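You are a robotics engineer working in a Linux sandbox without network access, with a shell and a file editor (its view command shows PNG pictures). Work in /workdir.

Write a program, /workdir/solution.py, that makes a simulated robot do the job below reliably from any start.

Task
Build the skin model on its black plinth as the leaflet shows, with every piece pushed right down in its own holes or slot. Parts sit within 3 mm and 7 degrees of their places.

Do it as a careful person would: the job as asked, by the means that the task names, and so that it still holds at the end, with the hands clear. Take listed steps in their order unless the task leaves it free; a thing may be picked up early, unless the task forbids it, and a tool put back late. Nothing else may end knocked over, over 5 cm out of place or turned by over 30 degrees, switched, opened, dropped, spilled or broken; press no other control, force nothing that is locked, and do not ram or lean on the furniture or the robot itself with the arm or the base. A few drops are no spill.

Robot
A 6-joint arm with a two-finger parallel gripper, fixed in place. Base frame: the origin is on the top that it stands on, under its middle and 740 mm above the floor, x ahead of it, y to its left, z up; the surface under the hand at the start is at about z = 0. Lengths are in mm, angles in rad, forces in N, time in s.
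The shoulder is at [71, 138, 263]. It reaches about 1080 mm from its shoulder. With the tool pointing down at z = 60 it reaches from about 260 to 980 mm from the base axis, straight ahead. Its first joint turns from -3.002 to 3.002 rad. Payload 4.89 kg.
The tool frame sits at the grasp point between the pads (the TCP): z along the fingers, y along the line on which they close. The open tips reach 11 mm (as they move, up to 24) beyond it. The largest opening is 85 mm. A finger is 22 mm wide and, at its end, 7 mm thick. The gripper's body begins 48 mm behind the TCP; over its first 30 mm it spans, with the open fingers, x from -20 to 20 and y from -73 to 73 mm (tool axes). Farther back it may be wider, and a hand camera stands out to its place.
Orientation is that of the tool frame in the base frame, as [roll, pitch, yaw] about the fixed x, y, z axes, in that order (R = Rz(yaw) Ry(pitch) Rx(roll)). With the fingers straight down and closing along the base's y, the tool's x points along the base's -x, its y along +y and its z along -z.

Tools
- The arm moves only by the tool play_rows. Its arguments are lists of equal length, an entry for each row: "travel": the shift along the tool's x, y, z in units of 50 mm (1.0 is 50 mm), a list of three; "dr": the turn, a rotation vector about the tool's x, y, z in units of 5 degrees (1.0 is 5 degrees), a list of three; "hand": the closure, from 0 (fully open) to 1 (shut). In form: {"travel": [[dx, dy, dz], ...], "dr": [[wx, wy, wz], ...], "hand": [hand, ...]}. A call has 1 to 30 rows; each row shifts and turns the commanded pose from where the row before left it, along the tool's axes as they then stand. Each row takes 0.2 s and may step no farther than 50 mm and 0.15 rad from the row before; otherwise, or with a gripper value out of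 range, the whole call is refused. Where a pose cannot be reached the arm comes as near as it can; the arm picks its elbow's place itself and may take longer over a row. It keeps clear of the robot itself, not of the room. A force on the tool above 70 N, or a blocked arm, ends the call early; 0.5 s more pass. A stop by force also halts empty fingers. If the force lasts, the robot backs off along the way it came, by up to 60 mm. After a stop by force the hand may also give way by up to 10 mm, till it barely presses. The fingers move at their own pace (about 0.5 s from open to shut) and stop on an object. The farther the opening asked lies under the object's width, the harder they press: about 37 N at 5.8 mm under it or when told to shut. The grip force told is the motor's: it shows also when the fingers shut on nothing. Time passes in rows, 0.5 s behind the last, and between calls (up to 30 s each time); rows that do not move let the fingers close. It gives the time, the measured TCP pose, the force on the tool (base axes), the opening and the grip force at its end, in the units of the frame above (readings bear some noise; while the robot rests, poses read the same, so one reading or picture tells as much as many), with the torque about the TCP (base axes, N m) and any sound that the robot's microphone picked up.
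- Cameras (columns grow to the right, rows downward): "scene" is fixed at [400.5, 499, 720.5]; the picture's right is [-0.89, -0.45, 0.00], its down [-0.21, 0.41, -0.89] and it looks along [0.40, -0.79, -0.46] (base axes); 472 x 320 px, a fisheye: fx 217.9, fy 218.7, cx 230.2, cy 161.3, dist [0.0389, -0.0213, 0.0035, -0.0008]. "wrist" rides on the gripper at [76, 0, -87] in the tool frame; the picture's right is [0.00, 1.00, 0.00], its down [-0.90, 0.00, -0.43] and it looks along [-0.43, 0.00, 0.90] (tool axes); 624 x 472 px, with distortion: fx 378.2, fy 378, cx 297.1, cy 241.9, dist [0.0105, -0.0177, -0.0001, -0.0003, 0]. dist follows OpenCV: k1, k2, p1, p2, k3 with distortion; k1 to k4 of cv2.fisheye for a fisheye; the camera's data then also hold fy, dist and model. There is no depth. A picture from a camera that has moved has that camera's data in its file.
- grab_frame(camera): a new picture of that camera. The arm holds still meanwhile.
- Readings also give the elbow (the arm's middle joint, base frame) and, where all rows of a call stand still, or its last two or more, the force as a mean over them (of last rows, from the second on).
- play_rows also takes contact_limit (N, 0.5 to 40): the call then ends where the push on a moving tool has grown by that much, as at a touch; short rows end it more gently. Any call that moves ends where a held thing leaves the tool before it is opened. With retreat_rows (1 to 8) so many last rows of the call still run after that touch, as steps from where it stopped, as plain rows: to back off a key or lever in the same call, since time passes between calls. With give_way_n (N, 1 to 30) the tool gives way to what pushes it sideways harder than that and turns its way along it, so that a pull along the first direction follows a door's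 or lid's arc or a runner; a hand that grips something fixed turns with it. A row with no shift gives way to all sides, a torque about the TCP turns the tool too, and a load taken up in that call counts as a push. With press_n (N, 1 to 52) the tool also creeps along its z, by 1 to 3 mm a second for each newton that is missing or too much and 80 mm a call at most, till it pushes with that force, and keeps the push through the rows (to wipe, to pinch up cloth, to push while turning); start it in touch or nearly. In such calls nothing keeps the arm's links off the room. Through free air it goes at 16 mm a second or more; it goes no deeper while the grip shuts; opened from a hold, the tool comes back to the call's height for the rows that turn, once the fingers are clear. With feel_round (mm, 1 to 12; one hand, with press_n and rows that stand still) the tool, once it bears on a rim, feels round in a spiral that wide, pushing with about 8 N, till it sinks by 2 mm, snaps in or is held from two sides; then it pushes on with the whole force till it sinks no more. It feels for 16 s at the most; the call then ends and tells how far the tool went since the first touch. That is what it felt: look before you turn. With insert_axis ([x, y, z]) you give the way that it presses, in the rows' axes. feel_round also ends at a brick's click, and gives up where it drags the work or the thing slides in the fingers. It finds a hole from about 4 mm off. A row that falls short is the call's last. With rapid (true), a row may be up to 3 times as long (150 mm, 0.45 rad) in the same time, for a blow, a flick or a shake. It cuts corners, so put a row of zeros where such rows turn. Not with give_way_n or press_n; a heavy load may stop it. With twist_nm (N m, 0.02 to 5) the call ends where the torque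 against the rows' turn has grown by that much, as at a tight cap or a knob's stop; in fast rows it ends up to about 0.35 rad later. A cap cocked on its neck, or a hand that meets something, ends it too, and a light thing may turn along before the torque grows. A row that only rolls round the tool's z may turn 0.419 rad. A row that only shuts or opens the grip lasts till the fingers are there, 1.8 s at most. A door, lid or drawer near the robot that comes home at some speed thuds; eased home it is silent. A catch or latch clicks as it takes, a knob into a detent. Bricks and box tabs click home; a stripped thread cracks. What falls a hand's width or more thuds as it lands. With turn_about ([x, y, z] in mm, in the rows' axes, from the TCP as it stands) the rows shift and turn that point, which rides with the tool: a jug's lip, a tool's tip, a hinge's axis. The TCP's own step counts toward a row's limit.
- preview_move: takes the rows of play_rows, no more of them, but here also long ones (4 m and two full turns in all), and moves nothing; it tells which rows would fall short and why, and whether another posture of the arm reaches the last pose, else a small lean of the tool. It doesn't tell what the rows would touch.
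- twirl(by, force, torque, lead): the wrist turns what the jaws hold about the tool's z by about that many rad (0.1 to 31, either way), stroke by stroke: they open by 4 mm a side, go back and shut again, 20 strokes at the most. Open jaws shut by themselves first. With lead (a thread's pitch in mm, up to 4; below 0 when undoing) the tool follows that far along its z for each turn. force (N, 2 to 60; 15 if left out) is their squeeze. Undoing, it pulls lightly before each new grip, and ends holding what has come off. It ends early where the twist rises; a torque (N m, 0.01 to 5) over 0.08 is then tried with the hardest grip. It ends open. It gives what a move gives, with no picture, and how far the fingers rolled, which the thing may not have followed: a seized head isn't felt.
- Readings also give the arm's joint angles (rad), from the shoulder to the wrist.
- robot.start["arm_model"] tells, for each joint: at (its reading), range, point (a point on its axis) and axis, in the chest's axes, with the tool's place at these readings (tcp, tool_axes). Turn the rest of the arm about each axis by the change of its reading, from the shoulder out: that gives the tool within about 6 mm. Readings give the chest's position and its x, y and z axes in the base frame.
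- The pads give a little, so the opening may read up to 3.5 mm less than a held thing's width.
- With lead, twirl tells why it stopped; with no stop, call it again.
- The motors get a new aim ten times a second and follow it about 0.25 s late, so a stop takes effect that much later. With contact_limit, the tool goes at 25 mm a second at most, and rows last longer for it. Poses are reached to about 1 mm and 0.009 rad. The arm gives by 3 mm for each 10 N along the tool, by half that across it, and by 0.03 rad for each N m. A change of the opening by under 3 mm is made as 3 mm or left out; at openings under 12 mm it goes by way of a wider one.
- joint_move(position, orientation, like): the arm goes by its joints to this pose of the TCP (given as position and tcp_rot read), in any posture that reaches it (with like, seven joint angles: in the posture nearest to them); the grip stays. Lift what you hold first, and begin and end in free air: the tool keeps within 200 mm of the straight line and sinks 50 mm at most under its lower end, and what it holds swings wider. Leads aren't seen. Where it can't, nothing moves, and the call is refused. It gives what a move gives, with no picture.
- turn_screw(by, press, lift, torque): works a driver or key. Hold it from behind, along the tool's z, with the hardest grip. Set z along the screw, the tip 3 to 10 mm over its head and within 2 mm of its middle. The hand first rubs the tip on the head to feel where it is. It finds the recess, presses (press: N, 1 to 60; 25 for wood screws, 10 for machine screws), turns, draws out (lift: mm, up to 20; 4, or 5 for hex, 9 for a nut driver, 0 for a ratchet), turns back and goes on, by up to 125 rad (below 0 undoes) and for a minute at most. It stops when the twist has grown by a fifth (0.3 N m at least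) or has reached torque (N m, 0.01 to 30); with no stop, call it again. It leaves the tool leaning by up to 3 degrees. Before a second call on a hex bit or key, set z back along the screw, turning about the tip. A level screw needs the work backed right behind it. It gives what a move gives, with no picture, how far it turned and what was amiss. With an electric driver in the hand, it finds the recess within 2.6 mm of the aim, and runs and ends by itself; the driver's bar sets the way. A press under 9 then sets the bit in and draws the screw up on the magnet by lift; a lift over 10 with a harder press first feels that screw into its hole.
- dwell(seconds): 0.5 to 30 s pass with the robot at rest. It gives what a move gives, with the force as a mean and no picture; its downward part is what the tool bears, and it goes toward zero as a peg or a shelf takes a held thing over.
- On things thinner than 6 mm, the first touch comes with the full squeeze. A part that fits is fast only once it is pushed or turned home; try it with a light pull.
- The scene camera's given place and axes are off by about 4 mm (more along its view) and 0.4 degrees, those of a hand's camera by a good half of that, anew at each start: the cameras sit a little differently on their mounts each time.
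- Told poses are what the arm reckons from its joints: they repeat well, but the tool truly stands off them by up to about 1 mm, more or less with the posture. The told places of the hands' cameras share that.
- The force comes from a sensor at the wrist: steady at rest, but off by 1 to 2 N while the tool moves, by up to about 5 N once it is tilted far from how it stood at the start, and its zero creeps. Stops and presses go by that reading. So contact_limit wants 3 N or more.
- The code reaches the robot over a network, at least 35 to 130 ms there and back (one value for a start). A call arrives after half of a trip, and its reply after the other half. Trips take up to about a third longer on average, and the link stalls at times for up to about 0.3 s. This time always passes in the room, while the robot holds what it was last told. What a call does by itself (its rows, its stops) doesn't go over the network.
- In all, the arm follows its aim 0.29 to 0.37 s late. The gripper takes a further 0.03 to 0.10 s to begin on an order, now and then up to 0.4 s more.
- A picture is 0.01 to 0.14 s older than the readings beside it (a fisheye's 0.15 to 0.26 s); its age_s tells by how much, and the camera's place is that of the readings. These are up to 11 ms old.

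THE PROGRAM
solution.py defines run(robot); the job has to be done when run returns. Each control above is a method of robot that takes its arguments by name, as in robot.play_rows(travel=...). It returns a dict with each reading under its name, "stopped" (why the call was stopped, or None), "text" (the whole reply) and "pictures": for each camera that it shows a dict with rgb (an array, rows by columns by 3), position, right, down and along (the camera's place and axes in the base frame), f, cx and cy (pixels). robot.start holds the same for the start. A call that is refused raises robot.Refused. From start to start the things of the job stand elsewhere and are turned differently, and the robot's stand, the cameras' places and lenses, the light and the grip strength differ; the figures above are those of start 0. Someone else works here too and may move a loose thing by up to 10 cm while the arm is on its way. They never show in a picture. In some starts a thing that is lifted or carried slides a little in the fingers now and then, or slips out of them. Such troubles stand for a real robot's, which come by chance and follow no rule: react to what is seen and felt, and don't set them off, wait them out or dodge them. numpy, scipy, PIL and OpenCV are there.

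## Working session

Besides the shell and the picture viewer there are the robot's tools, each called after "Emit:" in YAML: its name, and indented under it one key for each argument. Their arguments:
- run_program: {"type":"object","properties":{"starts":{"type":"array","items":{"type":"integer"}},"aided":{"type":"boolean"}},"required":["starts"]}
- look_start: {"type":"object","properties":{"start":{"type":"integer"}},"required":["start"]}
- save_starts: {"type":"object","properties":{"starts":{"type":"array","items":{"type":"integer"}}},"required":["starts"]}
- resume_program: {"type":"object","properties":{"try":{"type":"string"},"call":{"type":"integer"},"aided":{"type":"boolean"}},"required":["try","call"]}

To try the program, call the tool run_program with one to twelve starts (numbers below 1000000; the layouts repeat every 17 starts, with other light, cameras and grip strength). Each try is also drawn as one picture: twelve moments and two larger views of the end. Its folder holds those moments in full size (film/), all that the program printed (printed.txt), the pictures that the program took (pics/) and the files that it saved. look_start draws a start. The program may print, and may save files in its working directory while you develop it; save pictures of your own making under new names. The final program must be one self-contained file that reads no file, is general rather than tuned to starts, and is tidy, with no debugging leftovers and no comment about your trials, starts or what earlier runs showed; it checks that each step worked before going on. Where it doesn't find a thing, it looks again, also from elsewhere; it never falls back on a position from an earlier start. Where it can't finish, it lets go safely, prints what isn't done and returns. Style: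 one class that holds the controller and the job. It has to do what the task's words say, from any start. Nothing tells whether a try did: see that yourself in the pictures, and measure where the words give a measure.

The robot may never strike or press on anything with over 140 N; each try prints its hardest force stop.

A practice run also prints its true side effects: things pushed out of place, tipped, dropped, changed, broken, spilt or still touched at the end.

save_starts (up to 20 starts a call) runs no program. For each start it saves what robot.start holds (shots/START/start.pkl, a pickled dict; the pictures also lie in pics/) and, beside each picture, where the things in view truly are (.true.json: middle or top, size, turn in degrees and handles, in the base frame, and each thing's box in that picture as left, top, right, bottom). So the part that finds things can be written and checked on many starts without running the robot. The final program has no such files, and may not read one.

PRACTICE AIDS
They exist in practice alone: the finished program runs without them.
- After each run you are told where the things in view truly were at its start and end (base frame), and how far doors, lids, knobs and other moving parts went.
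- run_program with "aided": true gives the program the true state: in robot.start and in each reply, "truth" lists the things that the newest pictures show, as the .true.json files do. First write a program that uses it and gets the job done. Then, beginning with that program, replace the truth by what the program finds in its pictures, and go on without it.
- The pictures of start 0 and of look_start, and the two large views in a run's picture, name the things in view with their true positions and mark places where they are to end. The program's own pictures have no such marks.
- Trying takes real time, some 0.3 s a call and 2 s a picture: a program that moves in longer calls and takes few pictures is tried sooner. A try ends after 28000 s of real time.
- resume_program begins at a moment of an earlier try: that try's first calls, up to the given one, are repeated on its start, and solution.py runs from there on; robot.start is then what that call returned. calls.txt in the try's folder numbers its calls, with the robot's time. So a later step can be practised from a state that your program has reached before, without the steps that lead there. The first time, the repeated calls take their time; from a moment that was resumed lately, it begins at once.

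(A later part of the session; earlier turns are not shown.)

```bash
cd /workdir && sed -n 1,460p skin.py
```

```text
"""Builds the skin model on its plinth, step by step as its leaflet shows.

Every thing has a shape model that is fitted to the wrist camera's pictures. Grasps and paths are
planned round these shapes. Lengths are in mm, forces in N; a pose is a 4 x 4 matrix in the base frame.
"""
from functools import lru_cache, partial
from itertools import product
from types import SimpleNamespace as Record

import cv2
import numpy as np
from scipy.spatial.transform import Rotation

X, Y, Z = np.eye(3)
DOWN = np.diag([-1.0, 1.0, -1.0])


def changed(record, **fields):
    return Record(**vars(record) | fields)


# ---------------------------------------------------------------- poses

def turn(axis, degrees):
    return Rotation.from_rotvec(np.radians(degrees) * np.asarray(axis, float)).as_matrix()


def pose(position=(0, 0, 0), axes=np.eye(3)):
    result = np.eye(4)
    result[:3, :3], result[:3, 3] = axes, position
    return result


def flat(x, y, z=0.0, yaw=0.0):
    return pose((x, y, z), turn(Z, yaw))


def moved(frame, shift):
    result = frame.copy()
    result[..., :3, 3] += shift
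    return result


def carry(frame, points):
    """Points given in a frame, or in a stack of frames, expressed in the parent frame."""
    points = np.asarray(points, float)
    origin = frame[..., :3, 3] if points.ndim == 1 else frame[..., None, :3, 3]
    return points @ np.swapaxes(frame[..., :3, :3], -1, -2) + origin


def inverse(frame):
    return np.linalg.inv(frame)


def twist(start, end):
    """Rotation vector, in base axes, that takes the first pose's axes to the second's."""
    return Rotation.from_matrix(end[:3, :3] @ start[:3, :3].T).as_rotvec()


def stepped(frame, shift, rotation, pivot):
    axes = Rotation.from_rotvec(rotation).as_matrix()
    return pose(axes @ (frame[:3, 3] - pivot) + pivot + shift, axes @ frame[:3, :3])


def paced(path, step):
    """Poses at even steps along a path of poses, its first left out."""
    moves = [(b[:3, 3] - a[:3, 3], twist(a, b)) for a, b in zip(path, path[1:])]
    lengths = np.array([max(np.linalg.norm(shift) / step, np.linalg.norm(rotation) / 0.14, 1e-6)
                        for shift, rotation in moves])
    ends, poses = np.cumsum(lengths), []
    for along in np.linspace(0, ends[-1], int(np.ceil(ends[-1] - 1e-3)) + 1)[1:]:
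        k = min(np.searchsorted(ends, along), len(moves) - 1)
        share = 1 - (ends[k] - along) / lengths[k]
        poses.append(stepped(path[k], share * moves[k][0], share * moves[k][1], path[k][:3, 3]))
    return poses


def unit(vectors):
    return vectors / np.maximum(np.linalg.norm(vectors, axis=-1, keepdims=True), 1e-9)


def angle_between(a, b):
    return np.degrees(np.arccos(np.clip(np.sum(unit(a) * unit(b), axis=-1), -1, 1)))


def heading(frame):
    return np.degrees(np.arctan2(frame[1, 0], frame[0, 0]))


def level(frame):
    return flat(*frame[:3, 3], heading(frame))


# ---------------------------------------------------------------- shapes
# A shape has solids (for clearance), outlines (convex point sets whose edges are sought in pictures),
# probes (colour samples that pick it out on the table) and, if it is handled, grips.

def box(x, y, low, high, length, width, axes=np.eye(3)):
    half = np.array([length, width, high - low]) / 2
    return Record(frame=pose((x, y, (low + high) / 2), axes), half=half, round=False)


def rod(x, y, low, high, radius, axes=np.eye(3)):
    solid = box(x, y, low, high, 2 * radius, 2 * radius, axes)
    solid.round = True
    return solid


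def corners(solid):
    return carry(solid.frame, np.array(list(product((-1, 1), repeat=3))) * solid.half)


def skin(solid, spacing=14.0):
    """Points spread over a solid's surface."""
    grid = np.array(list(product(*(np.linspace(-1, 1, int(2 * h / spacing) + 3) for h in solid.half))))
    grid = grid[np.abs(grid).max(1) == 1]
    if solid.round:
        grid[:, :2] /= np.maximum(np.linalg.norm(grid[:, :2], axis=1, keepdims=True), 1)
    return carry(solid.frame, grid * solid.half)


def lathe(profile, x=0.0, y=0.0, count=24):
    angles = np.linspace(0, 2 * np.pi, count, endpoint=False)
    return np.array([(x + radius * np.cos(a), y + radius * np.sin(a), z) for radius, z in profile for a in angles])


def patch(x, y, z, length, width, across=2, along=2):
    return np.array([(x + a, y + b, z) for a in np.linspace(-length, length, along) / 2
                     for b in np.linspace(-width, width, across) / 2])


def border(z, length, width, count=6):
    points = patch(0, 0, z, length, width, count, count)
    return points[np.abs(points[:, :2] / (length / 2, width / 2)).max(1) > 0.999]


def outline(points, colour, joined=False, face=None, weight=1.0):
    """Joined outlines make up one silhouette; one that lies in a face is given that face's outward normal."""
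    return Record(points=points, colour=colour, joined=joined, face=face, weight=weight)


def grip(frame, width, contact, foci, tilts, depths, shifts=(0,), cost=0.0):
    """Fingers close along a frame's y, on contact points (x, z), with their tips round one of the foci (x, z)."""
    return Record(frame=frame, width=width, contact=np.insert(np.array(contact, float), 1, 0, axis=1),
                  ways=list(product(foci, tilts, depths, shifts)), cost=cost)


def shape(kind, solids, outlines, probes, grips=(), symmetry=1, colour=None, entry=0.0):
    points = np.vstack([skin(solid) for solid in solids])
    return Record(kind=kind, small=kind in ("plug", "vessel", "hair", "tab"), solids=solids, outlines=outlines,
                  probes=probes, grips=grips, symmetry=symmetry, colour=colour, entry=entry, points=points,
                  middle=(points.min(0) + points.max(0)) / 2, size=np.ptp(points, axis=0))


def layer(colour, length, height, holes, entry):
    """A block with holes (x, y, radius) through it, those for the posts first."""
    body = box(0, 0, 0, height, length, 56)
    points = skin(body, 40.0)
    outlines = [outline(points[points @ face > (points @ face).max() - 0.1], "any", face=face, weight=0.5)
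                for face in (X, -X, Y, -Y, Z, -Z)]
    outlines += [outline(lathe([(radius, z)], x, y), "shade", face=face)
                 for x, y, radius in holes for z, face in ((height, Z), (0, -Z))]
    probes = [("hole", np.array([(x, y, height) for x, y, _ in holes]), 0.6),
              (colour, patch(0, 0, height, length - 16, 36, 3, 7), 0.4),
              (colour, border(height, length + 24, 80), -0.2)]
    balance, grips = (holes[0][0] + holes[1][0]) / 4, []
    for (yaw, sign), roll in product(((0, 1), (180, -1)), (0, 90, 180, 270)):
        width, depth = (height, 56) if roll % 180 else (56, height)
        frame = body.frame @ pose(axes=turn(X, roll) @ turn(Z, yaw))
        contact = list(product(sign * np.arange(-70, 41, 2), np.arange(1, depth, 2) - depth / 2))
        for offset in (0, 20) if roll else (0, -10, 10, 20, 32):
            grips.append(grip(frame, width, contact, [(sign * (balance + offset), depth / 2)], range(-60, 61, 10),
                              (9, 12, 16, 22), cost=(offset / 20) ** 2))
    return shape("layer", [body], outlines, probes, grips, 1, colour, entry)


def blob_probes(colour, ring):
    return [(colour, lathe([(4, 0)], count=6), 1.0), (colour, lathe([(ring, 0)], count=12), -0.8)]


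def plug(colour, profile):
    """A round piece on a single peg."""
    top, radius = profile[-1][1], max(r for r, _ in profile)
    waist = [z for r, z in profile if r == radius]
    outlines = [outline(lathe(profile), colour, True), outline(lathe([(2.9, 0), (3.8, 1), (3.8, 12)]), colour, True)]
    spine = np.arange(waist[0], waist[-1] + 0.1, 0.5)
    foci = [(0, z) for z in np.linspace(waist[0] + 2, waist[-1] - 2, 2 if top < 30 else 3)]
    grips = [grip(pose(), 2 * radius, [(0, z) for z in spine], foci, range(-180, 180, 15), (2, 5, 8, 12), (-6, 0, 6))]
    return shape("plug", [rod(0, 0, 12, top, radius), rod(0, 0, 0, 12, 3.8)], outlines, blob_probes(colour, 32),
                 grips, 24, colour, 12.0)


TUBE = np.array([0, 0, 21.5])


def vessel(colour):
    lying = turn(X, 90)
    rail = box(0, 0, 12, 16, 10, 44)
    outlines = [outline(carry(pose(TUBE, lying), lathe([(7.5, -27), (7.5, 27)])), colour, True),
                outline(corners(rail), colour, True)]
    outlines += [outline(lathe([(2, 0), (2.5, 1), (2.5, 12)], 0, y), colour, True) for y in (-14, 14)]
    solids = [rod(0, 0, -5.5, 48.5, 7.5, lying), rail, rod(0, -14, 0, 12, 2.6), rod(0, 14, 0, 12, 2.6)]
    grips = [grip(pose(), 54, lathe([(6, 0)])[:, :2] + (0, 21.5), [(0, 21.5)], range(-180, 180, 10), (-2, 1, 4, 7),
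                  (-5, 0, 5)),
             grip(flat(0, 0, 0, 90), 15, [(x, 21.5) for x in range(-26, 27)], [(x, 21.5) for x in (-10, 0, 10)],
                  range(-45, 46, 15), (3, 6), cost=4.0)]
    return shape("vessel", solids, outlines, blob_probes(colour, 45), grips, 2, colour, 12.0)


def hair():
    outlines = [outline(lathe([(3.9, 13), (3.9, 72), (3.3, 89), (2.3, 99), (0.8, 106)]), "hair", True),
                outline(lathe([(2.5, 0), (4.2, 2.5), (4.2, 13)]), "root", True)]
    grips = [grip(pose(), 8, [(0, z) for z in range(56, 87)], [(0, 76)], range(-90, 91, 15), (2, 6, 11, 16),
                  (-8, -4, 0, 4, 8))]
    probes = [("hair", patch(0, 0, 0, 50, 0, 1, 9), 1.0), ("hair", patch(0, 0, 0, 50, 24, 2, 5), -1.6)]
    return shape("hair", [rod(0, 0, 0, 106, 4)], outlines, probes, grips, 24, "hair", 54.0)


def tab(colour):
    solids = [box(0, 0, 15, 36, 46, 6), box(0, 0, 0, 15, 16, 6)]
    grips = [grip(flat(0, 0, 0, 90), 46, list(product((-2, 2), range(16, 36))), [(0, 27)], range(-90, 91, 10),
                  np.arange(-4.5, 9.1, 1.5), (-5, 0, 5)),
             grip(pose(), 6, list(product(range(-22, 23, 2), range(16, 36, 2))), [(0, 27)], range(-60, 61, 15), (2, 8),
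                  cost=2.0),
             grip(pose(18 * Z, turn(X, 90)), 36, list(product(range(-8, 9), (-2, 2))), [(0, 0)], (0, -10, 10),
                  (-1.5, 0, 1.5), cost=6.0)]
    return shape("tab", solids, [outline(corners(solid), colour, True) for solid in solids],
                 blob_probes(colour, 40), grips, 2, colour, 12.0)


PLINTH_TOP, SLOT_TOP, POST_TOP = 18.0, 30.0, 99.0
SLOTS, SLOT_ROW = (-78.0, 12.0, 90.0), -45.0
POSTS, POST_ROW = (-113.0, -41.0), 35.0


def plinth():
    slab = box(0, 0, 0, PLINTH_TOP, 280, 125)
    solids = [slab] + [rod(x, POST_ROW, PLINTH_TOP, POST_TOP, 3.8) for x in POSTS]
    solids += [box(x, SLOT_ROW, PLINTH_TOP, SLOT_TOP, 26, 16) for x in SLOTS]
    outlines = [outline(corners(box(0, 0, -2, PLINTH_TOP - 1.5, 279, 124.2)), "shade", weight=0.4)]
    for x in SLOTS:
        outlines += [outline(patch(x, SLOT_ROW, SLOT_TOP, 25.8, 16), "light", face=Z),
                     outline(patch(x, SLOT_ROW, SLOT_TOP, 17, 6.9), "shade", face=Z)]
    probes = [("grey", patch(0, 10, 12, 260, 85, 4, 8), 0.4), ("grey", patch(0, -45, 12, 260, 24, 2, 4), 0.2),
              ("grey", border(12, 305, 150), -0.4), ("glint", np.array([(x, SLOT_ROW, SLOT_TOP) for x in SLOTS]), 0.4)]
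    return shape("plinth", solids, outlines, probes)


def tray_solids(length, width):
    solids = [box(0, 0, 0, 4, length, width)]
    solids += [box(0, side * (width / 2 - 2), 0, 14, length, 4) for side in (-1, 1)]
    return solids + [box(side * (length / 2 - 2), 0, 0, 14, 4, width) for side in (-1, 1)]


def tray_outline(length, width, colour):
    rim = [lathe([(10, 2), (10, 13)], x, y, 12) for x, y, _ in patch(0, 0, 0, length - 21, width - 21)]
    return outline(np.vstack(rim), colour)


RACKS = {"hair": [(x, 75, 4) for x in (-70, -35, 0)], "tab": [(x, 32, 4) for x in (-70, -5, 60)]}


def parts_tray():
    racks = [box(0, -15, 4, 18, 180, 36), box(58.5, -72, 4, 18.5, 75, 56), box(-35, 75, 4, 36, 110, 30)]
    solids = tray_solids(220, 220) + racks + [box(x, y, 4, 15, 27, 16.5) for x, y, _ in RACKS["tab"]]
    outlines = [tray_outline(220, 220, "teal")] + [outline(corners(rack), "grey") for rack in racks]
    probes = [("teal", patch(-45, -70, 10, 90, 50, 3, 4), 0.4), ("teal", patch(65, 78, 10, 60, 36, 2, 3), 0.3),
              ("teal", border(10, 208, 208), 0.3), ("teal", border(10, 250, 250), -0.4),
              ("teal", np.vstack([patch(0, -15, 18, 160, 16, 2, 5), patch(58, -72, 18, 50, 36)]), -0.4)]
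    return shape("tray", solids, outlines, probes)


def layer_tray():
    probes = [("grey", border(10, 268, 238, 9), 1.0), ("grey", border(10, 304, 274, 9), -1.0)]
    probes += [("pink", patch(0, 0, 44, 150, 36, 3, 6), 0.5), ("yellow", patch(0, 83, 34, 220, 36, 3, 8), 0.3)]
    return shape("tray", tray_solids(280, 250), [tray_outline(280, 250, "grey")], probes)


def leaflet():
    board = box(0, -19.5, -20, 285, 420, 4, turn(X, -29.7))
    solids = [board, box(0, 10, 0, 4, 420, 175)]
    solids += [box(x, y, 0, top, 4, 40) for x in (-126, 126) for y, top in ((-20, 130), (20, 160), (65, 120))]
    probes = [("white", carry(board.frame, patch(0, 0, h, 390, 0, 1, 9)), 0.25) for h in (-138, -50, 50, 138)]
    probes += [("print", carry(board.frame, patch(0, 0, h, 360, 0, 1, 9)), 0.4) for h in (-100, 0, 100)]
    probes += [("white", patch(0, -115, 0, 390, 0, 1, 9), -0.4)]
    probes += [("white", carry(board.frame, patch(0, 0, h, 460, 0, 1, 2)), -0.2) for h in (-138, 0, 138)]
    grips = [grip(board.frame @ flat(0, 0, 0, yaw), 4, list(product(range(-99, 100, 3), range(110, 152, 3))),
                  [(x, 152.5) for x in (0, -40, 40, -80, 80)], (0, -20, 20), (22,)) for yaw in (0, 180)]
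    return shape("leaflet", solids, [outline(corners(board), "white")], probes, grips)


def catalogue():
    """The shape of each thing, by name."""
    def holes(middle, *rows):
        return [(x - middle, y, radius) for xs, y, radius in rows for x in xs]

    posts, hairs, glands = (POSTS, 14, 4.2), ((-105, -78, -51), -13, 4.6), ((-7, 35), -13, 4.1)
    shapes = {
        "leaflet": leaflet(), "plinth": plinth(), "parts tray": parts_tray(), "layer tray": layer_tray(),
        "fat layer": layer("yellow", 250, 30, holes(0, posts, ((75, 108), 14, 3.1), ((75, 108), -14, 3.1)), 81.0),
        "dermis layer": layer("pink", 175, 40, holes(-37.5, posts, hairs, glands, ((14,), 11, 4.1)), 51.0),
        "epidermis layer": layer("beige", 95, 14, holes(-77.5, posts, hairs, ((-77,), 14, 4.1)), 11.0),
        "artery": vessel("red"), "vein": vessel("blue"),
        "nerve ending": plug("green", [(8.4, 12), (8.4, 34), (7.3, 36.6), (5, 38.4), (1, 39)]),
        "oil gland": plug("orange", [(6, 12), (8.2, 14.5), (8.2, 33.3), (6.5, 35.8), (3, 36)]),
        "sweat gland": plug("purple", [(8.1, 12.5), (8.1, 33.2), (6, 36), (2.5, 38)]),
        "mole": plug("brown", [(8.5, 12), (8.5, 20.5), (7.3, 23), (4, 24.6), (1, 25)]),
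        "epidermis tab": tab("beige"), "dermis tab": tab("pink"), "fat tab": tab("yellow")}
    return shapes | dict.fromkeys(STEPS[5], hair())


# The leaflet's steps. Each piece has a carrier, and the place of its foot in the carrier's frame.
STEPS = [
    {"fat layer": ("plinth", (0, POST_ROW - 14, PLINTH_TOP))},
    {"dermis layer": ("plinth", (-37.5, POST_ROW - 14, PLINTH_TOP + 30))},
    {"epidermis layer": ("plinth", (-77.5, POST_ROW - 14, PLINTH_TOP + 70))},
    {"artery": ("fat layer", (75, 0, 18)), "vein": ("fat layer", (108, 0, 18))},
    {"mole": ("epidermis layer", (0.5, 14, 2)), "oil gland": ("dermis layer", (30.5, -13, 28)),
     "nerve ending": ("dermis layer", (51.5, 11, 28)), "sweat gland": ("dermis layer", (72.5, -13, 28))},
    {"first hair": ("epidermis layer", (-27.5, -13, -40)), "second hair": ("epidermis layer", (-0.5, -13, -40)),
     "third hair": ("epidermis layer", (26.5, -13, -40))},
    {name: ("plinth", (x, SLOT_ROW, PLINTH_TOP)) for name, x in zip(("epidermis tab", "dermis tab", "fat tab"), SLOTS)}]
SEATS = {name: seat for step in STEPS for name, seat in step.items()}


def solids_at(form, frame):
    return [Record(frame=frame @ solid.frame, half=solid.half, round=solid.round) for solid in form.solids]


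def clearance(points, radii, solids, limit=30.0):
    """Distance, up to limit, from each sphere to the nearest solid."""
    cloud = points.reshape(-1, 3).astype(np.float32)
    reach = limit + np.max(radii)
    distance = np.full(len(cloud), reach, np.float32)
    low, high = cloud.min(0, initial=np.inf) - reach, cloud.max(0, initial=-np.inf) + reach
    for solid in solids:
        centre, axes = solid.frame[:3, 3].astype(np.float32), solid.frame[:3, :3].astype(np.float32)
        extent = np.abs(axes) @ solid.half
        if np.any(centre + extent < low) or np.any(centre - extent > high):
            continue
        x, y, z = np.abs(axes.T @ (cloud - centre).T)
        half = solid.half.astype(np.float32)
        excess = [np.hypot(x, y) - half[0], z - half[2]] if solid.round else [x - half[0], y - half[1], z - half[2]]
        outside = np.sqrt(sum(np.maximum(e, 0) ** 2 for e in excess))
        distance = np.minimum(distance, outside + np.minimum(np.maximum.reduce(excess), 0))
    return np.minimum(distance.reshape(points.shape[:-1]) - radii, limit)


def height_over_floor(points, solids):
    """How high the lowest of some points is over the solids right under their middle."""
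    middle = points.mean(0)
    column = middle - np.arange(0, max(middle[2], 0) + 1, 0.25)[:, None] * Z
    return points[:, 2].min() - column[np.argmax(clearance(column, 0, solids) <= 0), 2]


def in_sight(eyes, points, solids):
    """Whether the line from each point to its eye passes all solids, taken as boxes."""
    eyes, points = np.broadcast_arrays(eyes, points)
    if not solids or not points.size:
        return np.ones(points.shape[:-1], bool)
    frames, half = inverse(np.array([s.frame for s in solids])), np.array([s.half for s in solids])[:, None]
    start = carry(frames, points.reshape(-1, 3))
    way = carry(frames, eyes.reshape(-1, 3)) - start
    way = np.where(np.abs(way) < 1e-6, 1e-6, way)
    a, b = (-half - start) / way, (half - start) / way
    enter, leave = np.minimum(a, b).max(-1), np.maximum(a, b).min(-1)
    return ~np.any((enter < leave) & (leave > 0.01) & (enter < 1), 0).reshape(points.shape[:-1])


# ---------------------------------------------------------------- the arm

ROOT = np.array([60.0, 0.0, 263.0])
SIDE, UPPER, FORE, WRIST, HAND = 135.0, 425.0, 392.0, 100.0, 242.0
JOINT_LOW = np.array([-2.3, -1.5, 0.22, -1.05, 0.35, -2.98])
JOINT_HIGH = np.array([2.0, 1.85, 2.75, 4.65, 2.8, 2.98])
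OPEN = 85.0
CAMERA_PLACE = np.array([76.0, 0.0, -87.0])
SHOULDER = rod(0, 105, -105, 105, 60, turn(X, 90))


def spare_travel(joints):
    """How far the joints are from their ends, and the upper arm from leaning back into the robot's body."""
    leaning = joints[..., 1] - np.interp(joints[..., 0], (0.2, 0.45, 1.2, 2.0), (-1.0, -0.38, -0.25, 0.02))
    return np.minimum(np.minimum(joints - JOINT_LOW, JOINT_HIGH - joints).min(-1), 3 * leaning)


def joints_for(tools):
    """Joint angles (elbow up) for a stack of tool poses, and whether each is reached."""
    x, z = tools[..., :3, 0], tools[..., :3, 2]
    centre = tools[..., :3, 3] - HAND * z - ROOT
    radius = np.maximum(np.hypot(centre[..., 0], centre[..., 1]), SIDE)
    base = np.arctan2(centre[..., 1], centre[..., 0]) - np.arcsin(SIDE / radius)
    out = np.stack([np.cos(base), np.sin(base), 0 * base], -1)
    side = np.cross(Z, out)
    back = unit(np.cross(side, z))
    wrist = centre + WRIST * back
    ahead, up = np.sum(wrist * out, -1), wrist[..., 2]
    elbow = np.arccos(np.clip((ahead ** 2 + up ** 2 - UPPER ** 2 - FORE ** 2) / (2 * UPPER * FORE), -1, 1))
    shoulder = np.arctan2(ahead, up) - np.arctan2(FORE * np.sin(elbow), UPPER + FORE * np.cos(elbow))
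    pitch = shoulder + elbow - np.arctan2(back[..., 2], -np.sum(back * out, -1))
    lean = np.arccos(np.clip(np.sum(side * z, -1), -1, 1))
    roll = np.arctan2(np.sum(np.cross(back, x) * z, -1), np.sum(back * x, -1))
    joints = np.stack([base, shoulder, elbow, (pitch + 1.35) % (2 * np.pi) - 1.35, lean, roll], -1)
    return joints, (spare_travel(joints) > 0) & (radius > SIDE + 60)


def arm_at(joints):
    """Tool poses, and spheres (centres, radii) round the links, for a stack of joint angles."""
    base, shoulder, elbow, pitch, lean, roll = (joints[:, k, None] for k in range(6))
    out = np.cos(base) * X + np.sin(base) * Y
    side = np.cross(Z, out)
    bend = ROOT + UPPER * (np.sin(shoulder) * out + np.cos(shoulder) * Z)
    wrist = bend + FORE * (np.sin(shoulder + elbow) * out + np.cos(shoulder + elbow) * Z)
    back = -np.cos(shoulder + elbow - pitch) * out + np.sin(shoulder + elbow - pitch) * Z
    centre = wrist + SIDE * side - WRIST * back
    z = np.cos(lean) * side + np.sin(lean) * np.cross(back, side)
    x = np.cos(roll) * back + np.sin(roll) * np.cross(z, back)
    tools = np.tile(np.eye(4), (len(joints), 1, 1))
    tools[:, :3] = np.stack([x, np.cross(z, x), z, centre + HAND * z], -1)
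    links = [(ROOT + (bend - ROOT) / 5 + SIDE * side, bend + SIDE * side, 10, 52),
             (bend - 10 * side, bend + 160 * side, 4, 62), (bend, wrist, 10, 46),
             (wrist - 25 * side, wrist + 100 * side, 4, 45), (centre + 125 * back, centre, 4, 45),
             (centre - 25 * z, centre + 115 * z, 6, 42)]
    centres = np.stack([a + (b - a) * k / (count - 1) for a, b, count, _ in links for k in range(count)], 1)
    return tools, centres, np.array([radius for _, _, count, radius in links for _ in range(count)], float)


def tip_reach(gap):
    """How far the finger tips stand beyond the TCP at an opening."""
    return np.sqrt(57.15 ** 2 - (gap / 2 - 6) ** 2) - 32.3


@lru_cache(64)
def hand_spheres(gap):
    """Spheres (centres, radii) in the tool frame round the fingers, their links, the body and the camera."""
    pad, tip = gap / 2, tip_reach(gap)
    finger = [(x, pad + y, tip - z, 1) for x in (-10, -5, 0, 5, 10) for y in (1, 6) for z in (1, 5)]
    finger += [(x, pad + 3.5, tip - z, 3.5) for x in (-7.5, 7.5) for z in range(9, 38, 5)]
    finger += [(x, pad + 6, tip - z, 6) for x in (-3.5, 3.5) for z in range(14, 40, 6)]
    knee = np.array([pad + 24.5, tip - 50])
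    knuckle = np.array([55 + 9 * gap / OPEN, -65 - 20 * (gap / OPEN) ** 2])
    hinge = np.array([pad + 7.5, tip - 44])
    for a, b, count, half_width, radius in ((hinge, knee, 3, 7, 7.5), (knee, knuckle, 6, 7, 9),
                                           (hinge, np.array([13, -77]), 4, 12, 7.5)):
        finger += [(x, *(a + (b - a) * k / (count - 1)), radius)
                   for k in range(count) for x in (-half_width, half_width)]
    finger += [(0, 12, -68, 21), (0, 32, -82, 21)]
    body = [(0, 0, -122, 41), (-45, 10, -92, 19), (-45, -10, -92, 19), (-45, 0, -110, 21),
            (48, 0, -116, 12), (80, 8, -99, 21), (80, -8, -99, 21)]
    spheres = np.vstack([finger, np.array(finger) * (1, -1, 1, 1), body])
    return spheres[:, :3], spheres[:, 3]


def hand_outline(gap):
    """Convex blocks, in the tool frame, that cover the fingers as the wrist camera sees them."""
    pad, tip = gap / 2, tip_reach(gap)
    profiles = [(10, [(pad, tip - 1), (pad + 6, tip - 1), (pad + 12, tip - 10), (pad + 12, tip - 45), (pad, tip - 45)]),
                (15, [(pad + 1, tip - 38), (pad + 30, tip - 42), (75, -75), (pad + 1, -75)])]
    return [np.array([(x, sign * y, z) for x in (-half, half) for y, z in profile])
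            for half, profile in profiles for sign in (1, -1)]
```

```bash
cd /workdir && sed -n 460,860p skin.py
```

```text
            for half, profile in profiles for sign in (1, -1)]


# ---------------------------------------------------------------- pictures

# Hue (degrees), saturation and value ranges of the materials.
COLOURS = {
    "red": ((-9, 10), (0.5, 2), (0.25, 2)), "blue": ((207, 252), (0.4, 2), (0.1, 2)),
    "green": ((85, 145), (0.35, 2), (0.08, 2)), "purple": ((248, 300), (0.33, 2), (0.1, 2)),
    "orange": ((16, 44), (0.66, 2), (0.35, 2)), "brown": ((0, 27), (0.33, 2), (0.05, 0.68)),
    "hair": ((0, 32), (0.4, 2), (0.04, 0.48)), "teal": ((170, 198), (0.35, 2), (0.15, 2)),
    "yellow": ((46, 68), (0.26, 2), (0.3, 2)), "pink": ((-35, 9), (0.08, 0.65), (0.35, 2)),
    "beige": ((17, 75), (-1, 0.65), (0.62, 2)), "root": ((-360, 360), (-1, 0.36), (0.35, 2)),
    "white": ((-360, 360), (-1, 0.25), (0.42, 2)), "grey": ((-360, 360), (-1, 0.27), (-1, 0.72))}
GLARING = {"pink": ((-75, 12), (0, 0.2), (0.88, 2))}
SHADED = {"beige": ((17, 52), (0.07, 0.8), (0.15, 2)), "yellow": ((36, 50), (0.58, 2), (0.15, 0.85)),
          "green": ((60, 90), (0.45, 2), (0.08, 0.7)), "pink": ((-25, 20), (0.35, 2), (0.1, 0.8)),
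          "red": ((5, 32), (0.75, 2), (0.15, 0.75)), "blue": ((170, 260), (0.12, 2), (0.05, 0.5))}


def make_view(picture, tool, gap, mount):
    """A wrist picture with its camera; mount corrects the camera's told place."""
    axes = Rotation.from_matrix(np.array([picture[key] for key in ("right", "down", "along")]).T).as_matrix()
    told = pose(picture["position"], axes)
    return Record(rgb=np.array(picture["rgb"], np.uint8), told=told, camera=told @ mount, tool=tool, gap=gap,
                  focal=np.array([picture["f"], picture["fy"]]), centre=np.array([picture["cx"], picture["cy"]]),
                  radial=np.array(picture["dist"], float)[:2], maps={}, load=[])


def smooth(view):
    """The picture without its grain, from 0 to 1."""
    if "smooth" not in view.maps:
        view.maps["smooth"] = cv2.GaussianBlur(view.rgb.astype(np.float32) / 255, (0, 0), 0.7)
    return view.maps["smooth"]


def project(view, points):
    """Pixels of points in the base frame; those behind or far beside the camera land outside the picture."""
    local = (points - view.camera[:3, 3]) @ view.camera[:3, :3]
    plane = local[..., :2] / np.maximum(local[..., 2:], 1.0)
    square = np.minimum(np.sum(plane ** 2, -1, keepdims=True), 1.5)
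    return view.centre + view.focal * plane * (1 + view.radial[0] * square + view.radial[1] * square ** 2)


def sample(image, pixels):
    pixels = np.clip(pixels, -9, 9999).astype(np.float32)
    return cv2.remap(image, pixels[..., 0], pixels[..., 1], cv2.INTER_LINEAR)


def membership(hsv, ranges):
    middle = sum(ranges[0]) / 2
    channels = ((hsv[..., 0] - middle + 180) % 360 - 180 + middle, hsv[..., 1], hsv[..., 2])
    return np.prod([np.clip(np.minimum(channel - low, high - channel) / soft + 0.5, 0, 1)
                    for channel, (low, high), soft in zip(channels, ranges, (8, 0.12, 0.06))], 0)


def colour_map(view, colour, sides=False):
    """How much each pixel looks like a material's lit top or, with sides, like any part of it, from 0 to 1."""
    if (colour, sides) not in view.maps:
        red = smooth(view)[..., 0]
        if colour in ("light", "shade"):
            result = red if colour == "light" else 1 - red
        elif colour in ("hole", "glint"):
            kind = cv2.MORPH_BLACKHAT if colour == "hole" else cv2.MORPH_TOPHAT
            spots = np.clip(cv2.morphologyEx(red, kind, np.ones((19, 19))) / 0.4, 0, 1)
            result = cv2.dilate(spots, np.ones((5, 5)))
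        elif colour == "print":
            marks = cv2.morphologyEx(smooth(view).min(-1), cv2.MORPH_BLACKHAT, np.ones((9, 9))) > 0.1
            paper, ink = (cv2.blur(np.float32(image), (41, 41)) for image in (colour_map(view, "white"), marks))
            result = np.minimum(paper / 0.55, 1) * np.minimum(ink / 0.1, 1)
        else:
            hsv = cv2.cvtColor(smooth(view), cv2.COLOR_RGB2HSV)
            tables = [table for table in (COLOURS, GLARING, SHADED if sides else {}) if colour in table]
            result = np.max([membership(hsv, table[colour]) for table in tables], 0)
            if colour == "beige" and not sides:
                result *= np.clip((0.6 - hsv[..., 1]) / 0.4, 0, 1)
            if colour == "hair" and not sides:
                result = cv2.morphologyEx(result, cv2.MORPH_CLOSE, np.ones((5, 5)))
        view.maps[colour, sides] = np.ascontiguousarray(result, np.float32)
    return view.maps[colour, sides]


def blank_out(mask, view, points, margin):
    hull = cv2.convexHull(np.clip(project(view, points), -9999, 9999).astype(np.int32))
    cv2.fillConvexPoly(mask, hull, 0)
    cv2.polylines(mask, [hull], True, 0, 2 * margin + 1)


def open_map(view):
    """1 where the picture shows the room, 0 on the fingers and at its edge."""
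    if "open" not in view.maps:
        mask = np.zeros(view.rgb.shape[:2], np.float32)
        mask[5:-5, 5:-5] = 1
        for block in hand_outline(view.gap):
            blank_out(mask, view, carry(view.tool, block), 10 if np.allclose(view.camera, view.told) else 3)
        view.maps["open"] = mask
    return view.maps["open"]


def edge_points(view, form, frame, blockers):
    """Points on the shape's visible outlines, with their outward picture normals and outline numbers."""
    eye, found, hulls = view.camera[:3, 3], [], {}
    for number, part in enumerate(form.outlines):
        points = carry(frame, part.points)
        depth = (points - eye) @ view.camera[:3, 2]
        if depth.max() < 30:
            continue
        if part.face is not None:
            normal = frame[:3, :3] @ part.face
            if unit(eye - points.mean(0)) @ normal < 0.25 or (part.colour == "any" and normal[2] < 0.5):
                continue
        points = points[depth > 10]
        pixels = project(view, points)
        ring = cv2.convexHull(pixels.astype(np.float32), clockwise=False, returnPoints=False).ravel()
        if len(ring) < 3:
            continue
        following = np.roll(ring, -1)
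        sides = pixels[following] - pixels[ring]
        lengths = np.maximum(np.linalg.norm(sides, axis=1), 1e-6)
        normals = sides[:, ::-1] * (1, -1) / lengths[:, None]
        ends = np.cumsum(lengths)
        count = int(np.clip(ends[-1] / 3, 10, 90) * np.clip(ends[-1] / 900, 1, 8))
        along = (np.arange(count) + 0.5) * ends[-1] / count
        side = np.searchsorted(ends, along)
        share = (1 - (ends[side] - along) / lengths[side])[:, None]
        near, far = (1 - share) / depth[depth > 10][ring[side], None], share / depth[depth > 10][following[side], None]
        found.append(((points[ring[side]] * near + points[following[side]] * far) / (near + far), normals[side],
                      np.full(count, number)))
        if part.joined:
            hulls[number] = (normals, np.sum(normals * pixels[ring], 1))
    if not found:
        return np.zeros((0, 3)), np.zeros((0, 2)), np.zeros(0, int)
    points, normals, numbers = (np.concatenate(column) for column in zip(*found))
    pixels = project(view, points)
    keep = sample(open_map(view), pixels[None])[0] > 0.99
    for number, (planes, offsets) in hulls.items():
        keep &= (numbers == number) | ((pixels @ planes.T - offsets).max(1) > 1.5)
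    keep[keep] = in_sight(eye, points[keep], blockers + view.load)
    return points[keep], normals[keep], numbers[keep]


def edge_offsets(view, form, pixels, normals, numbers, reach):
    """How far along each normal the shape's edge lies in the picture, and whether one was found."""
    steps = np.arange(-reach - 2.5, reach + 2.6, 0.5)
    tracks = pixels[:, None] + normals[:, None] * steps[:, None]
    profile = sample(smooth(view), tracks)
    slope = np.linalg.norm(profile[:, 2:] - profile[:, :-2], axis=-1)
    member = np.ones(tracks.shape[:2], np.float32)
    colours = np.array([part.colour for part in form.outlines])[numbers]
    for colour in set(colours) - {"any"}:
        member[colours == colour] = sample(colour_map(view, colour, True), tracks[colours == colour])
    if form.kind in ("plug", "vessel", "hair"):
        member = np.maximum(member, np.clip(1.1 - 5 * profile.max(-1), 0, 0.5))
    inside, outside = (member[:, :-10] + member[:, 2:-8]) / 2, (member[:, 8:-2] + member[:, 10:]) / 2
    contrast = inside - outside
    if form.grips and form.kind != "leaflet":
        change = np.linalg.norm(profile[:, 2:-8] - profile[:, 8:-2], axis=-1)
        contrast = np.where((colours == "shade")[:, None], contrast, np.maximum(contrast, inside * change))
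    middle = slope[:, 4:-4]
    peak = (middle >= slope[:, 3:-5]) & (middle >= slope[:, 5:-3]) & (middle > 0.02) & (contrast > 0.12)
    peak &= sample(open_map(view), tracks[:, 5:-5]) > 0.99
    score = peak * np.sqrt(middle) * contrast / (1 + (steps[5:-5] / reach) ** 2)
    rows, best = np.arange(len(pixels)), score.argmax(1)
    before, at, after = (slope[rows, best + 4 + k] for k in (-1, 0, 1))
    fine = 0.25 * (after - before) / np.maximum(2 * at - before - after, 1e-6)
    return steps[best + 5] + np.clip(fine, -0.3, 0.3), score.max(1) > 0


def edge_equations(view, form, frame, blockers, reach):
    """Weighted rows for a small move of the shape and of the camera, and counts of matched and visible edge."""
    points, normals, numbers = edge_points(view, form, frame, blockers)
    if len(points) < 6:
        return np.zeros((0, 6)), np.zeros((0, 6)), np.zeros(0), 0.0, 0.0
    offsets, found = edge_offsets(view, form, project(view, points), normals, numbers, reach)
    local = (points - view.camera[:3, 3]) @ view.camera[:3, :3]
    pull = np.c_[normals, -np.sum(normals * local[:, :2], 1) / local[:, 2]] * view.focal[0] / local[:, 2:]
    world = pull @ view.camera[:3, :3].T
    by_shape = np.c_[world, np.cross(points - carry(frame, form.middle), world)]
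    by_camera = -np.c_[pull, np.cross(local, pull)]
    weight = np.array([part.weight for part in form.outlines])[numbers]
    root = np.sqrt(found * weight / (1 + (offsets / (0.3 * reach)) ** 2) / (0.25 + len(points) / 150))
    matched = np.sum(found / (1 + (offsets / np.hypot(1.2, 0.5 * view.focal[0] / local[:, 2])) ** 4))
    return by_shape * root[:, None], by_camera * root[:, None], offsets * root, matched, float(len(points))


def prior_equations(form, frame, expected, spread, axes):
    """Rows that hold a pose near the expected one; spread is in mm and degrees, along and about axes."""
    rows = np.kron(np.eye(2), axes.T) / np.r_[spread[:3], np.radians(spread[3:])][:, None]
    return rows, rows @ np.r_[carry(expected, form.middle) - carry(frame, form.middle), twist(frame, expected)]


def fit(form, frame, views, blockers, spread, reaches=(8, 5, 3, 2, 2), axes=np.eye(3), expected=None):
    """Fits a shape's pose to the pictures. Gives the pose, the share of its edge that matches, and how much is seen."""
    expected = frame if expected is None else expected
    for reach in reaches:
        rows, values = prior_equations(form, frame, expected, spread, axes)
        edges = [edge_equations(view, form, frame, blockers, reach) for view in views]
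        rows, values = np.vstack([rows] + [e[0] for e in edges]), np.concatenate([values] + [e[2] for e in edges])
        step = np.linalg.solve(rows.T @ rows, rows.T @ values)
        frame = stepped(frame, step[:3], step[3:], carry(frame, form.middle))
    seen = sum(e[4] for e in edges)
    return Record(pose=frame, match=sum(e[3] for e in edges) / max(seen, 1), seen=seen,
                  matches=[e[3] / max(e[4], 1) for e in edges], counts=[e[4] for e in edges])


def evidence(result):
    """By how much a fit's matched edge outweighs its unmatched edge."""
    return result.seen * (result.match - 0.45)


def table_map(views, colour, grid, covers):
    """Mean colour membership, over the views that show them, of a grid of points."""
    total, count = np.zeros(grid.shape[:2], np.float32), np.zeros(grid.shape[:2], np.float32)
    for view in views:
        mask = open_map(view).copy()
        for points in covers:
            if np.min((points - view.camera[:3, 3]) @ view.camera[:3, 2]) > -100:
                blank_out(mask, view, points, 4)
        pixels = project(view, grid)
        shown = sample(mask, pixels)
        total += shown * sample(colour_map(view, colour), pixels)
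        count += shown
    return total / np.maximum(count, 0.8)


def spot(form, views, centre, radius, covers, floors, count):
    """Best places (score, pose) for a shape's probes on the table within a square round centre."""
    cell = 2.5 if form.small else 4.0
    pad = int(max(np.linalg.norm(points[:, :2], axis=1).max() for _, points, _ in form.probes) / cell) + 2
    size = 2 * int(radius / cell) + 1
    ticks = (np.arange(size + 2 * pad) - size // 2 - pad) * cell
    grid = np.stack(np.meshgrid(centre[0] + ticks, centre[1] + ticks, [0.0], indexing="ij"), -1)[:, :, 0]
    options = list(product(floors, [0] if form.kind in ("plug", "vessel", "tab") else range(0, 360, 5)))
    maps, best, choice = {}, np.full((size, size), -9, np.float32), np.zeros((size, size), int)
    for number, (z, yaw) in enumerate(options):
        score = np.zeros_like(best)
        for colour, points, weight in form.probes:
            key = (colour, z + points[0, 2])
            if key not in maps:
                maps[key] = table_map(views, colour, grid + key[1] * Z, covers)
            cells = np.rint((points @ turn(Z, yaw).T)[:, :2] / cell).astype(int) + pad
            score += sum(maps[key][i:i + size, j:j + size] for i, j in cells) * np.float32(weight / len(points))
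        choice[score > best] = number
        best = np.maximum(best, score)
    places = []
    for _ in range(count):
        i, j = np.unravel_index(best.argmax(), best.shape)
        z, yaw = options[choice[i, j]]
        places.append((float(best[i, j]), flat(*grid[i + pad, j + pad, :2], z, yaw)))
        cv2.circle(best, (int(j), int(i)), int(35 / cell), -9, -1)
    return places


def blob(form, views, middle, covers):
    """The middle and the long axis of the volume near a point that has the shape's colour in the pictures."""
    reach = form.size.max() / 2 + 8
    ticks = np.linspace(-reach, reach, 41)
    ball = np.stack(np.meshgrid(ticks, ticks, ticks), -1).reshape(-1, 41 * 41, 3)
    for _ in range(3):
        share = table_map(views, form.colour, middle + ball, covers)
        share *= (np.linalg.norm(ball, axis=-1) < reach) & (ball[..., 2] + middle[2] > 0)
        weights = np.maximum(share - 0.72 * share.max(), 1e-9)
        middle = middle + np.tensordot(weights, ball, 2) / weights.sum()
    return middle, np.linalg.eigh(np.cov(ball.reshape(-1, 3).T, aweights=weights.ravel()))[1][:, -1]


def scallop_balance(frame, views, blockers):
    """Above zero if the pictures show the scallops on the epidermis's sides along its lower edge, where they belong."""
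    along, heights, balance = np.arange(-44, 44.1, 0.5), np.arange(-1, 16), 0.0
    between_hairs = np.abs(along[:, None] - (-27, 0, 27)).min(1) > 4.5
    for view, side in product(views, (-1, 1)):
        eye = view.camera[:3, 3]
        points = carry(frame, [[(x, 28.2 * side, z) for x in along] for z in heights])
        if side * unit(eye - frame[:3, 3]) @ frame[:3, 1] > 0.5:
            pixels = project(view, points)
            shown = sample(open_map(view), pixels) * in_sight(eye, points, blockers) * between_hairs
            tone = np.log(sample(smooth(view), pixels)[..., 1] + 0.02)
            ripple = np.abs((np.gradient(tone, axis=1) * shown) @ np.exp(2j * np.pi * along / 9.5))
            balance += np.mean(ripple * np.clip(7 - heights, -2, 2))
    return balance


RESTS = {"plug": (0, 90, 180), "vessel": (0, 81), "hair": (90,), "tab": (0, 90), "layer": (0, 90, -90, 180)}
ON_END = [turn(Z, yaw) @ turn(Y, pitch) for pitch in (90, -90) for yaw in range(0, 360, 30)]


def resting_axes(form, long_axis=X):
    """Ways in which a piece may stand, lean or lie; a layer lies along x, a hair along the long axis."""
    if form.kind == "layer":
        leans = [(0, 0), (12, 0), (-12, 0), (25, 0), (-25, 0), (0, 20), (0, -20)]
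        return [turn(Y, pitch) @ turn(X, roll + extra) @ turn(Z, yaw)
                for (pitch, extra), roll, yaw in product(leans, range(0, 360, 90), (0, 180))]
    if form.kind == "hair":
        return [Rotation.align_vectors([sign * long_axis], [Z])[0].as_matrix() for sign in (1, -1)]
    if form.kind == "vessel":
        return [turn(Z, yaw) @ turn(Y, tilt) for tilt in (0, 35, -35, 81, -81, 120, -120) for yaw in range(0, 180, 30)]
    tilts = (35, 90, 140) if form.kind == "plug" else (0, 60, 90, 120)
    leaning = [turn(Z, yaw) @ turn(X, tilt) for tilt in tilts for yaw in range(0, 360, 30)]
    return leaning + [turn(X, tilt) for tilt in (0, 180) if form.kind == "plug"]
# ---------------------------------------------------------------- planning
# A room holds the solids to keep clear of, the span that the base may turn in, the fingers' gap,
# and the points of the load in the tool frame.

TABLE = box(0, 0, -100, 0, 4000, 4000)
STAND = [box(0, -40, 66, 102, 310, 350), rod(0, 0, 0, 66, 125)]
FURNITURE = [TABLE] + STAND
COLUMN = rod(ROOT[0], ROOT[1], 100, 340, 80)
NO_LOAD = np.zeros((0, 3))
PLAY = 6.0
TRAVEL_HEIGHT = 150.0


def grasps_of(form):
    """Tool poses in a thing's own frame, with the width that each grips and its cost."""
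    tools, widths, costs = [], [], []
    for style in form.grips:
        centres, radii = hand_spheres(style.width + 1)
        for (x, z), tilt, depth, shift in style.ways:
            axes = turn(Y, tilt) @ DOWN
            tip = np.array([x, 0, z]) + axes @ (shift, 0, depth)
            local = (style.contact - tip) @ axes
            touched = local[(np.abs(local[:, 0]) <= 10) & (local[:, 2] <= -1.2) & (local[:, 2] >= -34)]
            firmness = np.sqrt(touched.var(0).sum()) if len(touched) > 3 else 0.0
            tool = style.frame @ pose(tip - tip_reach(style.width) * axes[:, 2], axes)
            if firmness > 1.1 and clearance(carry(tool, centres), radii, form.solids, 1.0).min() > 0:
                tools.append(tool)
                widths.append(style.width)
                costs.append(style.cost + 6 / firmness + (touched[:, 0].mean() / 8) ** 2
                             + (7 / touched[:, 2].min()) ** 2)
    return Record(tools=np.array(tools), widths=np.array(widths, float), costs=np.array(costs))


def shun(grasps, number):
    """Makes a grasp that has failed, and those like it, dearer."""
    unlike = (grasps.tools - grasps.tools[number])[:, :3] / (0.4, 0.4, 0.4, 5)
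    grasps.costs += 2 * np.exp(-np.sum(unlike ** 2, (1, 2)))


def base_span(points, base):
    """The span round a base angle in which the shoulder's housing keeps clear of some points."""
    angles = np.arange(JOINT_LOW[0], JOINT_HIGH[0], 0.02)
    local = (points - ROOT) @ Rotation.from_rotvec(angles[:, None] * Z).as_matrix()
    blocked = angles[clearance(local, 0, [SHOULDER]).min(1) < 7]
    free = np.setdiff1d(angles, blocked)
    inside = free[np.abs(free - base).argmin()]
    low, high = blocked[blocked < inside].max(initial=-np.pi), blocked[blocked > inside].min(initial=np.pi)
    return min(low, base - 0.01), max(high, base + 0.01)


def margins(tools, room):
    """Free distance round the finger tips, the rest of the hand with its load, and the arm's links."""
    joints, reached = joints_for(tools)
    reached &= (joints[:, 0] > room.span[0]) & (joints[:, 0] < room.span[1])
    result = np.full((3, len(tools)), -np.inf)
    if reached.any():
        centres, radii = hand_spheres(room.gap)
        tips = centres[:, 2] > -22
        body, sizes = np.vstack([centres[~tips], room.load]), np.r_[radii[~tips], np.zeros(len(room.load))]
        tools, solids = tools[reached], room.solids + [COLUMN]
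        result[:, reached] = [clearance(carry(tools, centres[tips]), radii[tips], solids, 16.0).min(-1),
                              clearance(carry(tools, body), sizes, solids, 20.0).min(-1),
                              clearance(*arm_at(joints[reached])[1:], room.solids, 30.0).min(-1)]
    return result


def shortfall(margin, least, wanted):
    """A cost that is zero where there is the wanted margin, one at the least, and infinite below."""
    return np.where(margin < least, np.inf, (np.maximum(wanted - margin, 0) / (wanted - least)) ** 2)


def lean_cost(tools):
    lean = angle_between(tools[..., :3, 2], -Z)
    return np.where(lean > 72, np.inf, (lean / 40) ** 2)


def strain(tools, room):
    """How awkward each tool pose is; infinite where it is out of reach or something is in the way."""
    joints = joints_for(tools)[0]
    tips, body, links = margins(tools, room)
    spare = np.minimum(spare_travel(joints), 3 * np.minimum(joints[:, 0] - room.span[0], room.span[1] - joints[:, 0]))
    return (4 * shortfall(tips, 0.2, 3.5) + 4 * shortfall(body, 2, 14) + 4 * shortfall(links, 6, 30)
            + 2 * shortfall(spare, 0.04, 0.4))


def end_costs(tools, rises, room):
    """Cost of each tool pose as one end of a transfer, which the hand reaches and leaves vertically."""
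    cost = lean_cost(tools) + (angle_between(tools[:, :3, :3] @ unit(CAMERA_PLACE - 30 * Z), Z) / 75) ** 4
    worst = np.zeros(len(tools))
    for rise in rises:
        left = np.isfinite(cost + worst)
        worst[left] = np.maximum(worst[left], strain(moved(tools[left], rise * Z), room))
    return cost + worst


def plan_transfer(form, grasps, source, target, room, limit=np.inf):
    """The best grasp, as a tool pose in the thing's frame for each end, to take it from source to target."""
    spins = np.array([flat(0, 0, 0, 360 * k / form.symmetry) for k in range(form.symmetry)])
    spun = spins @ grasps.tools[:, None]
    ends = [(source @ spun, (0, 20, 60)), (target @ spun, (0, form.entry / 2, form.entry + 25))]
    bound = grasps.costs + sum(lean_cost(tools).min(1) for tools, _ in ends)
    best, batch = None, max(10, 240 // form.symmetry)
```

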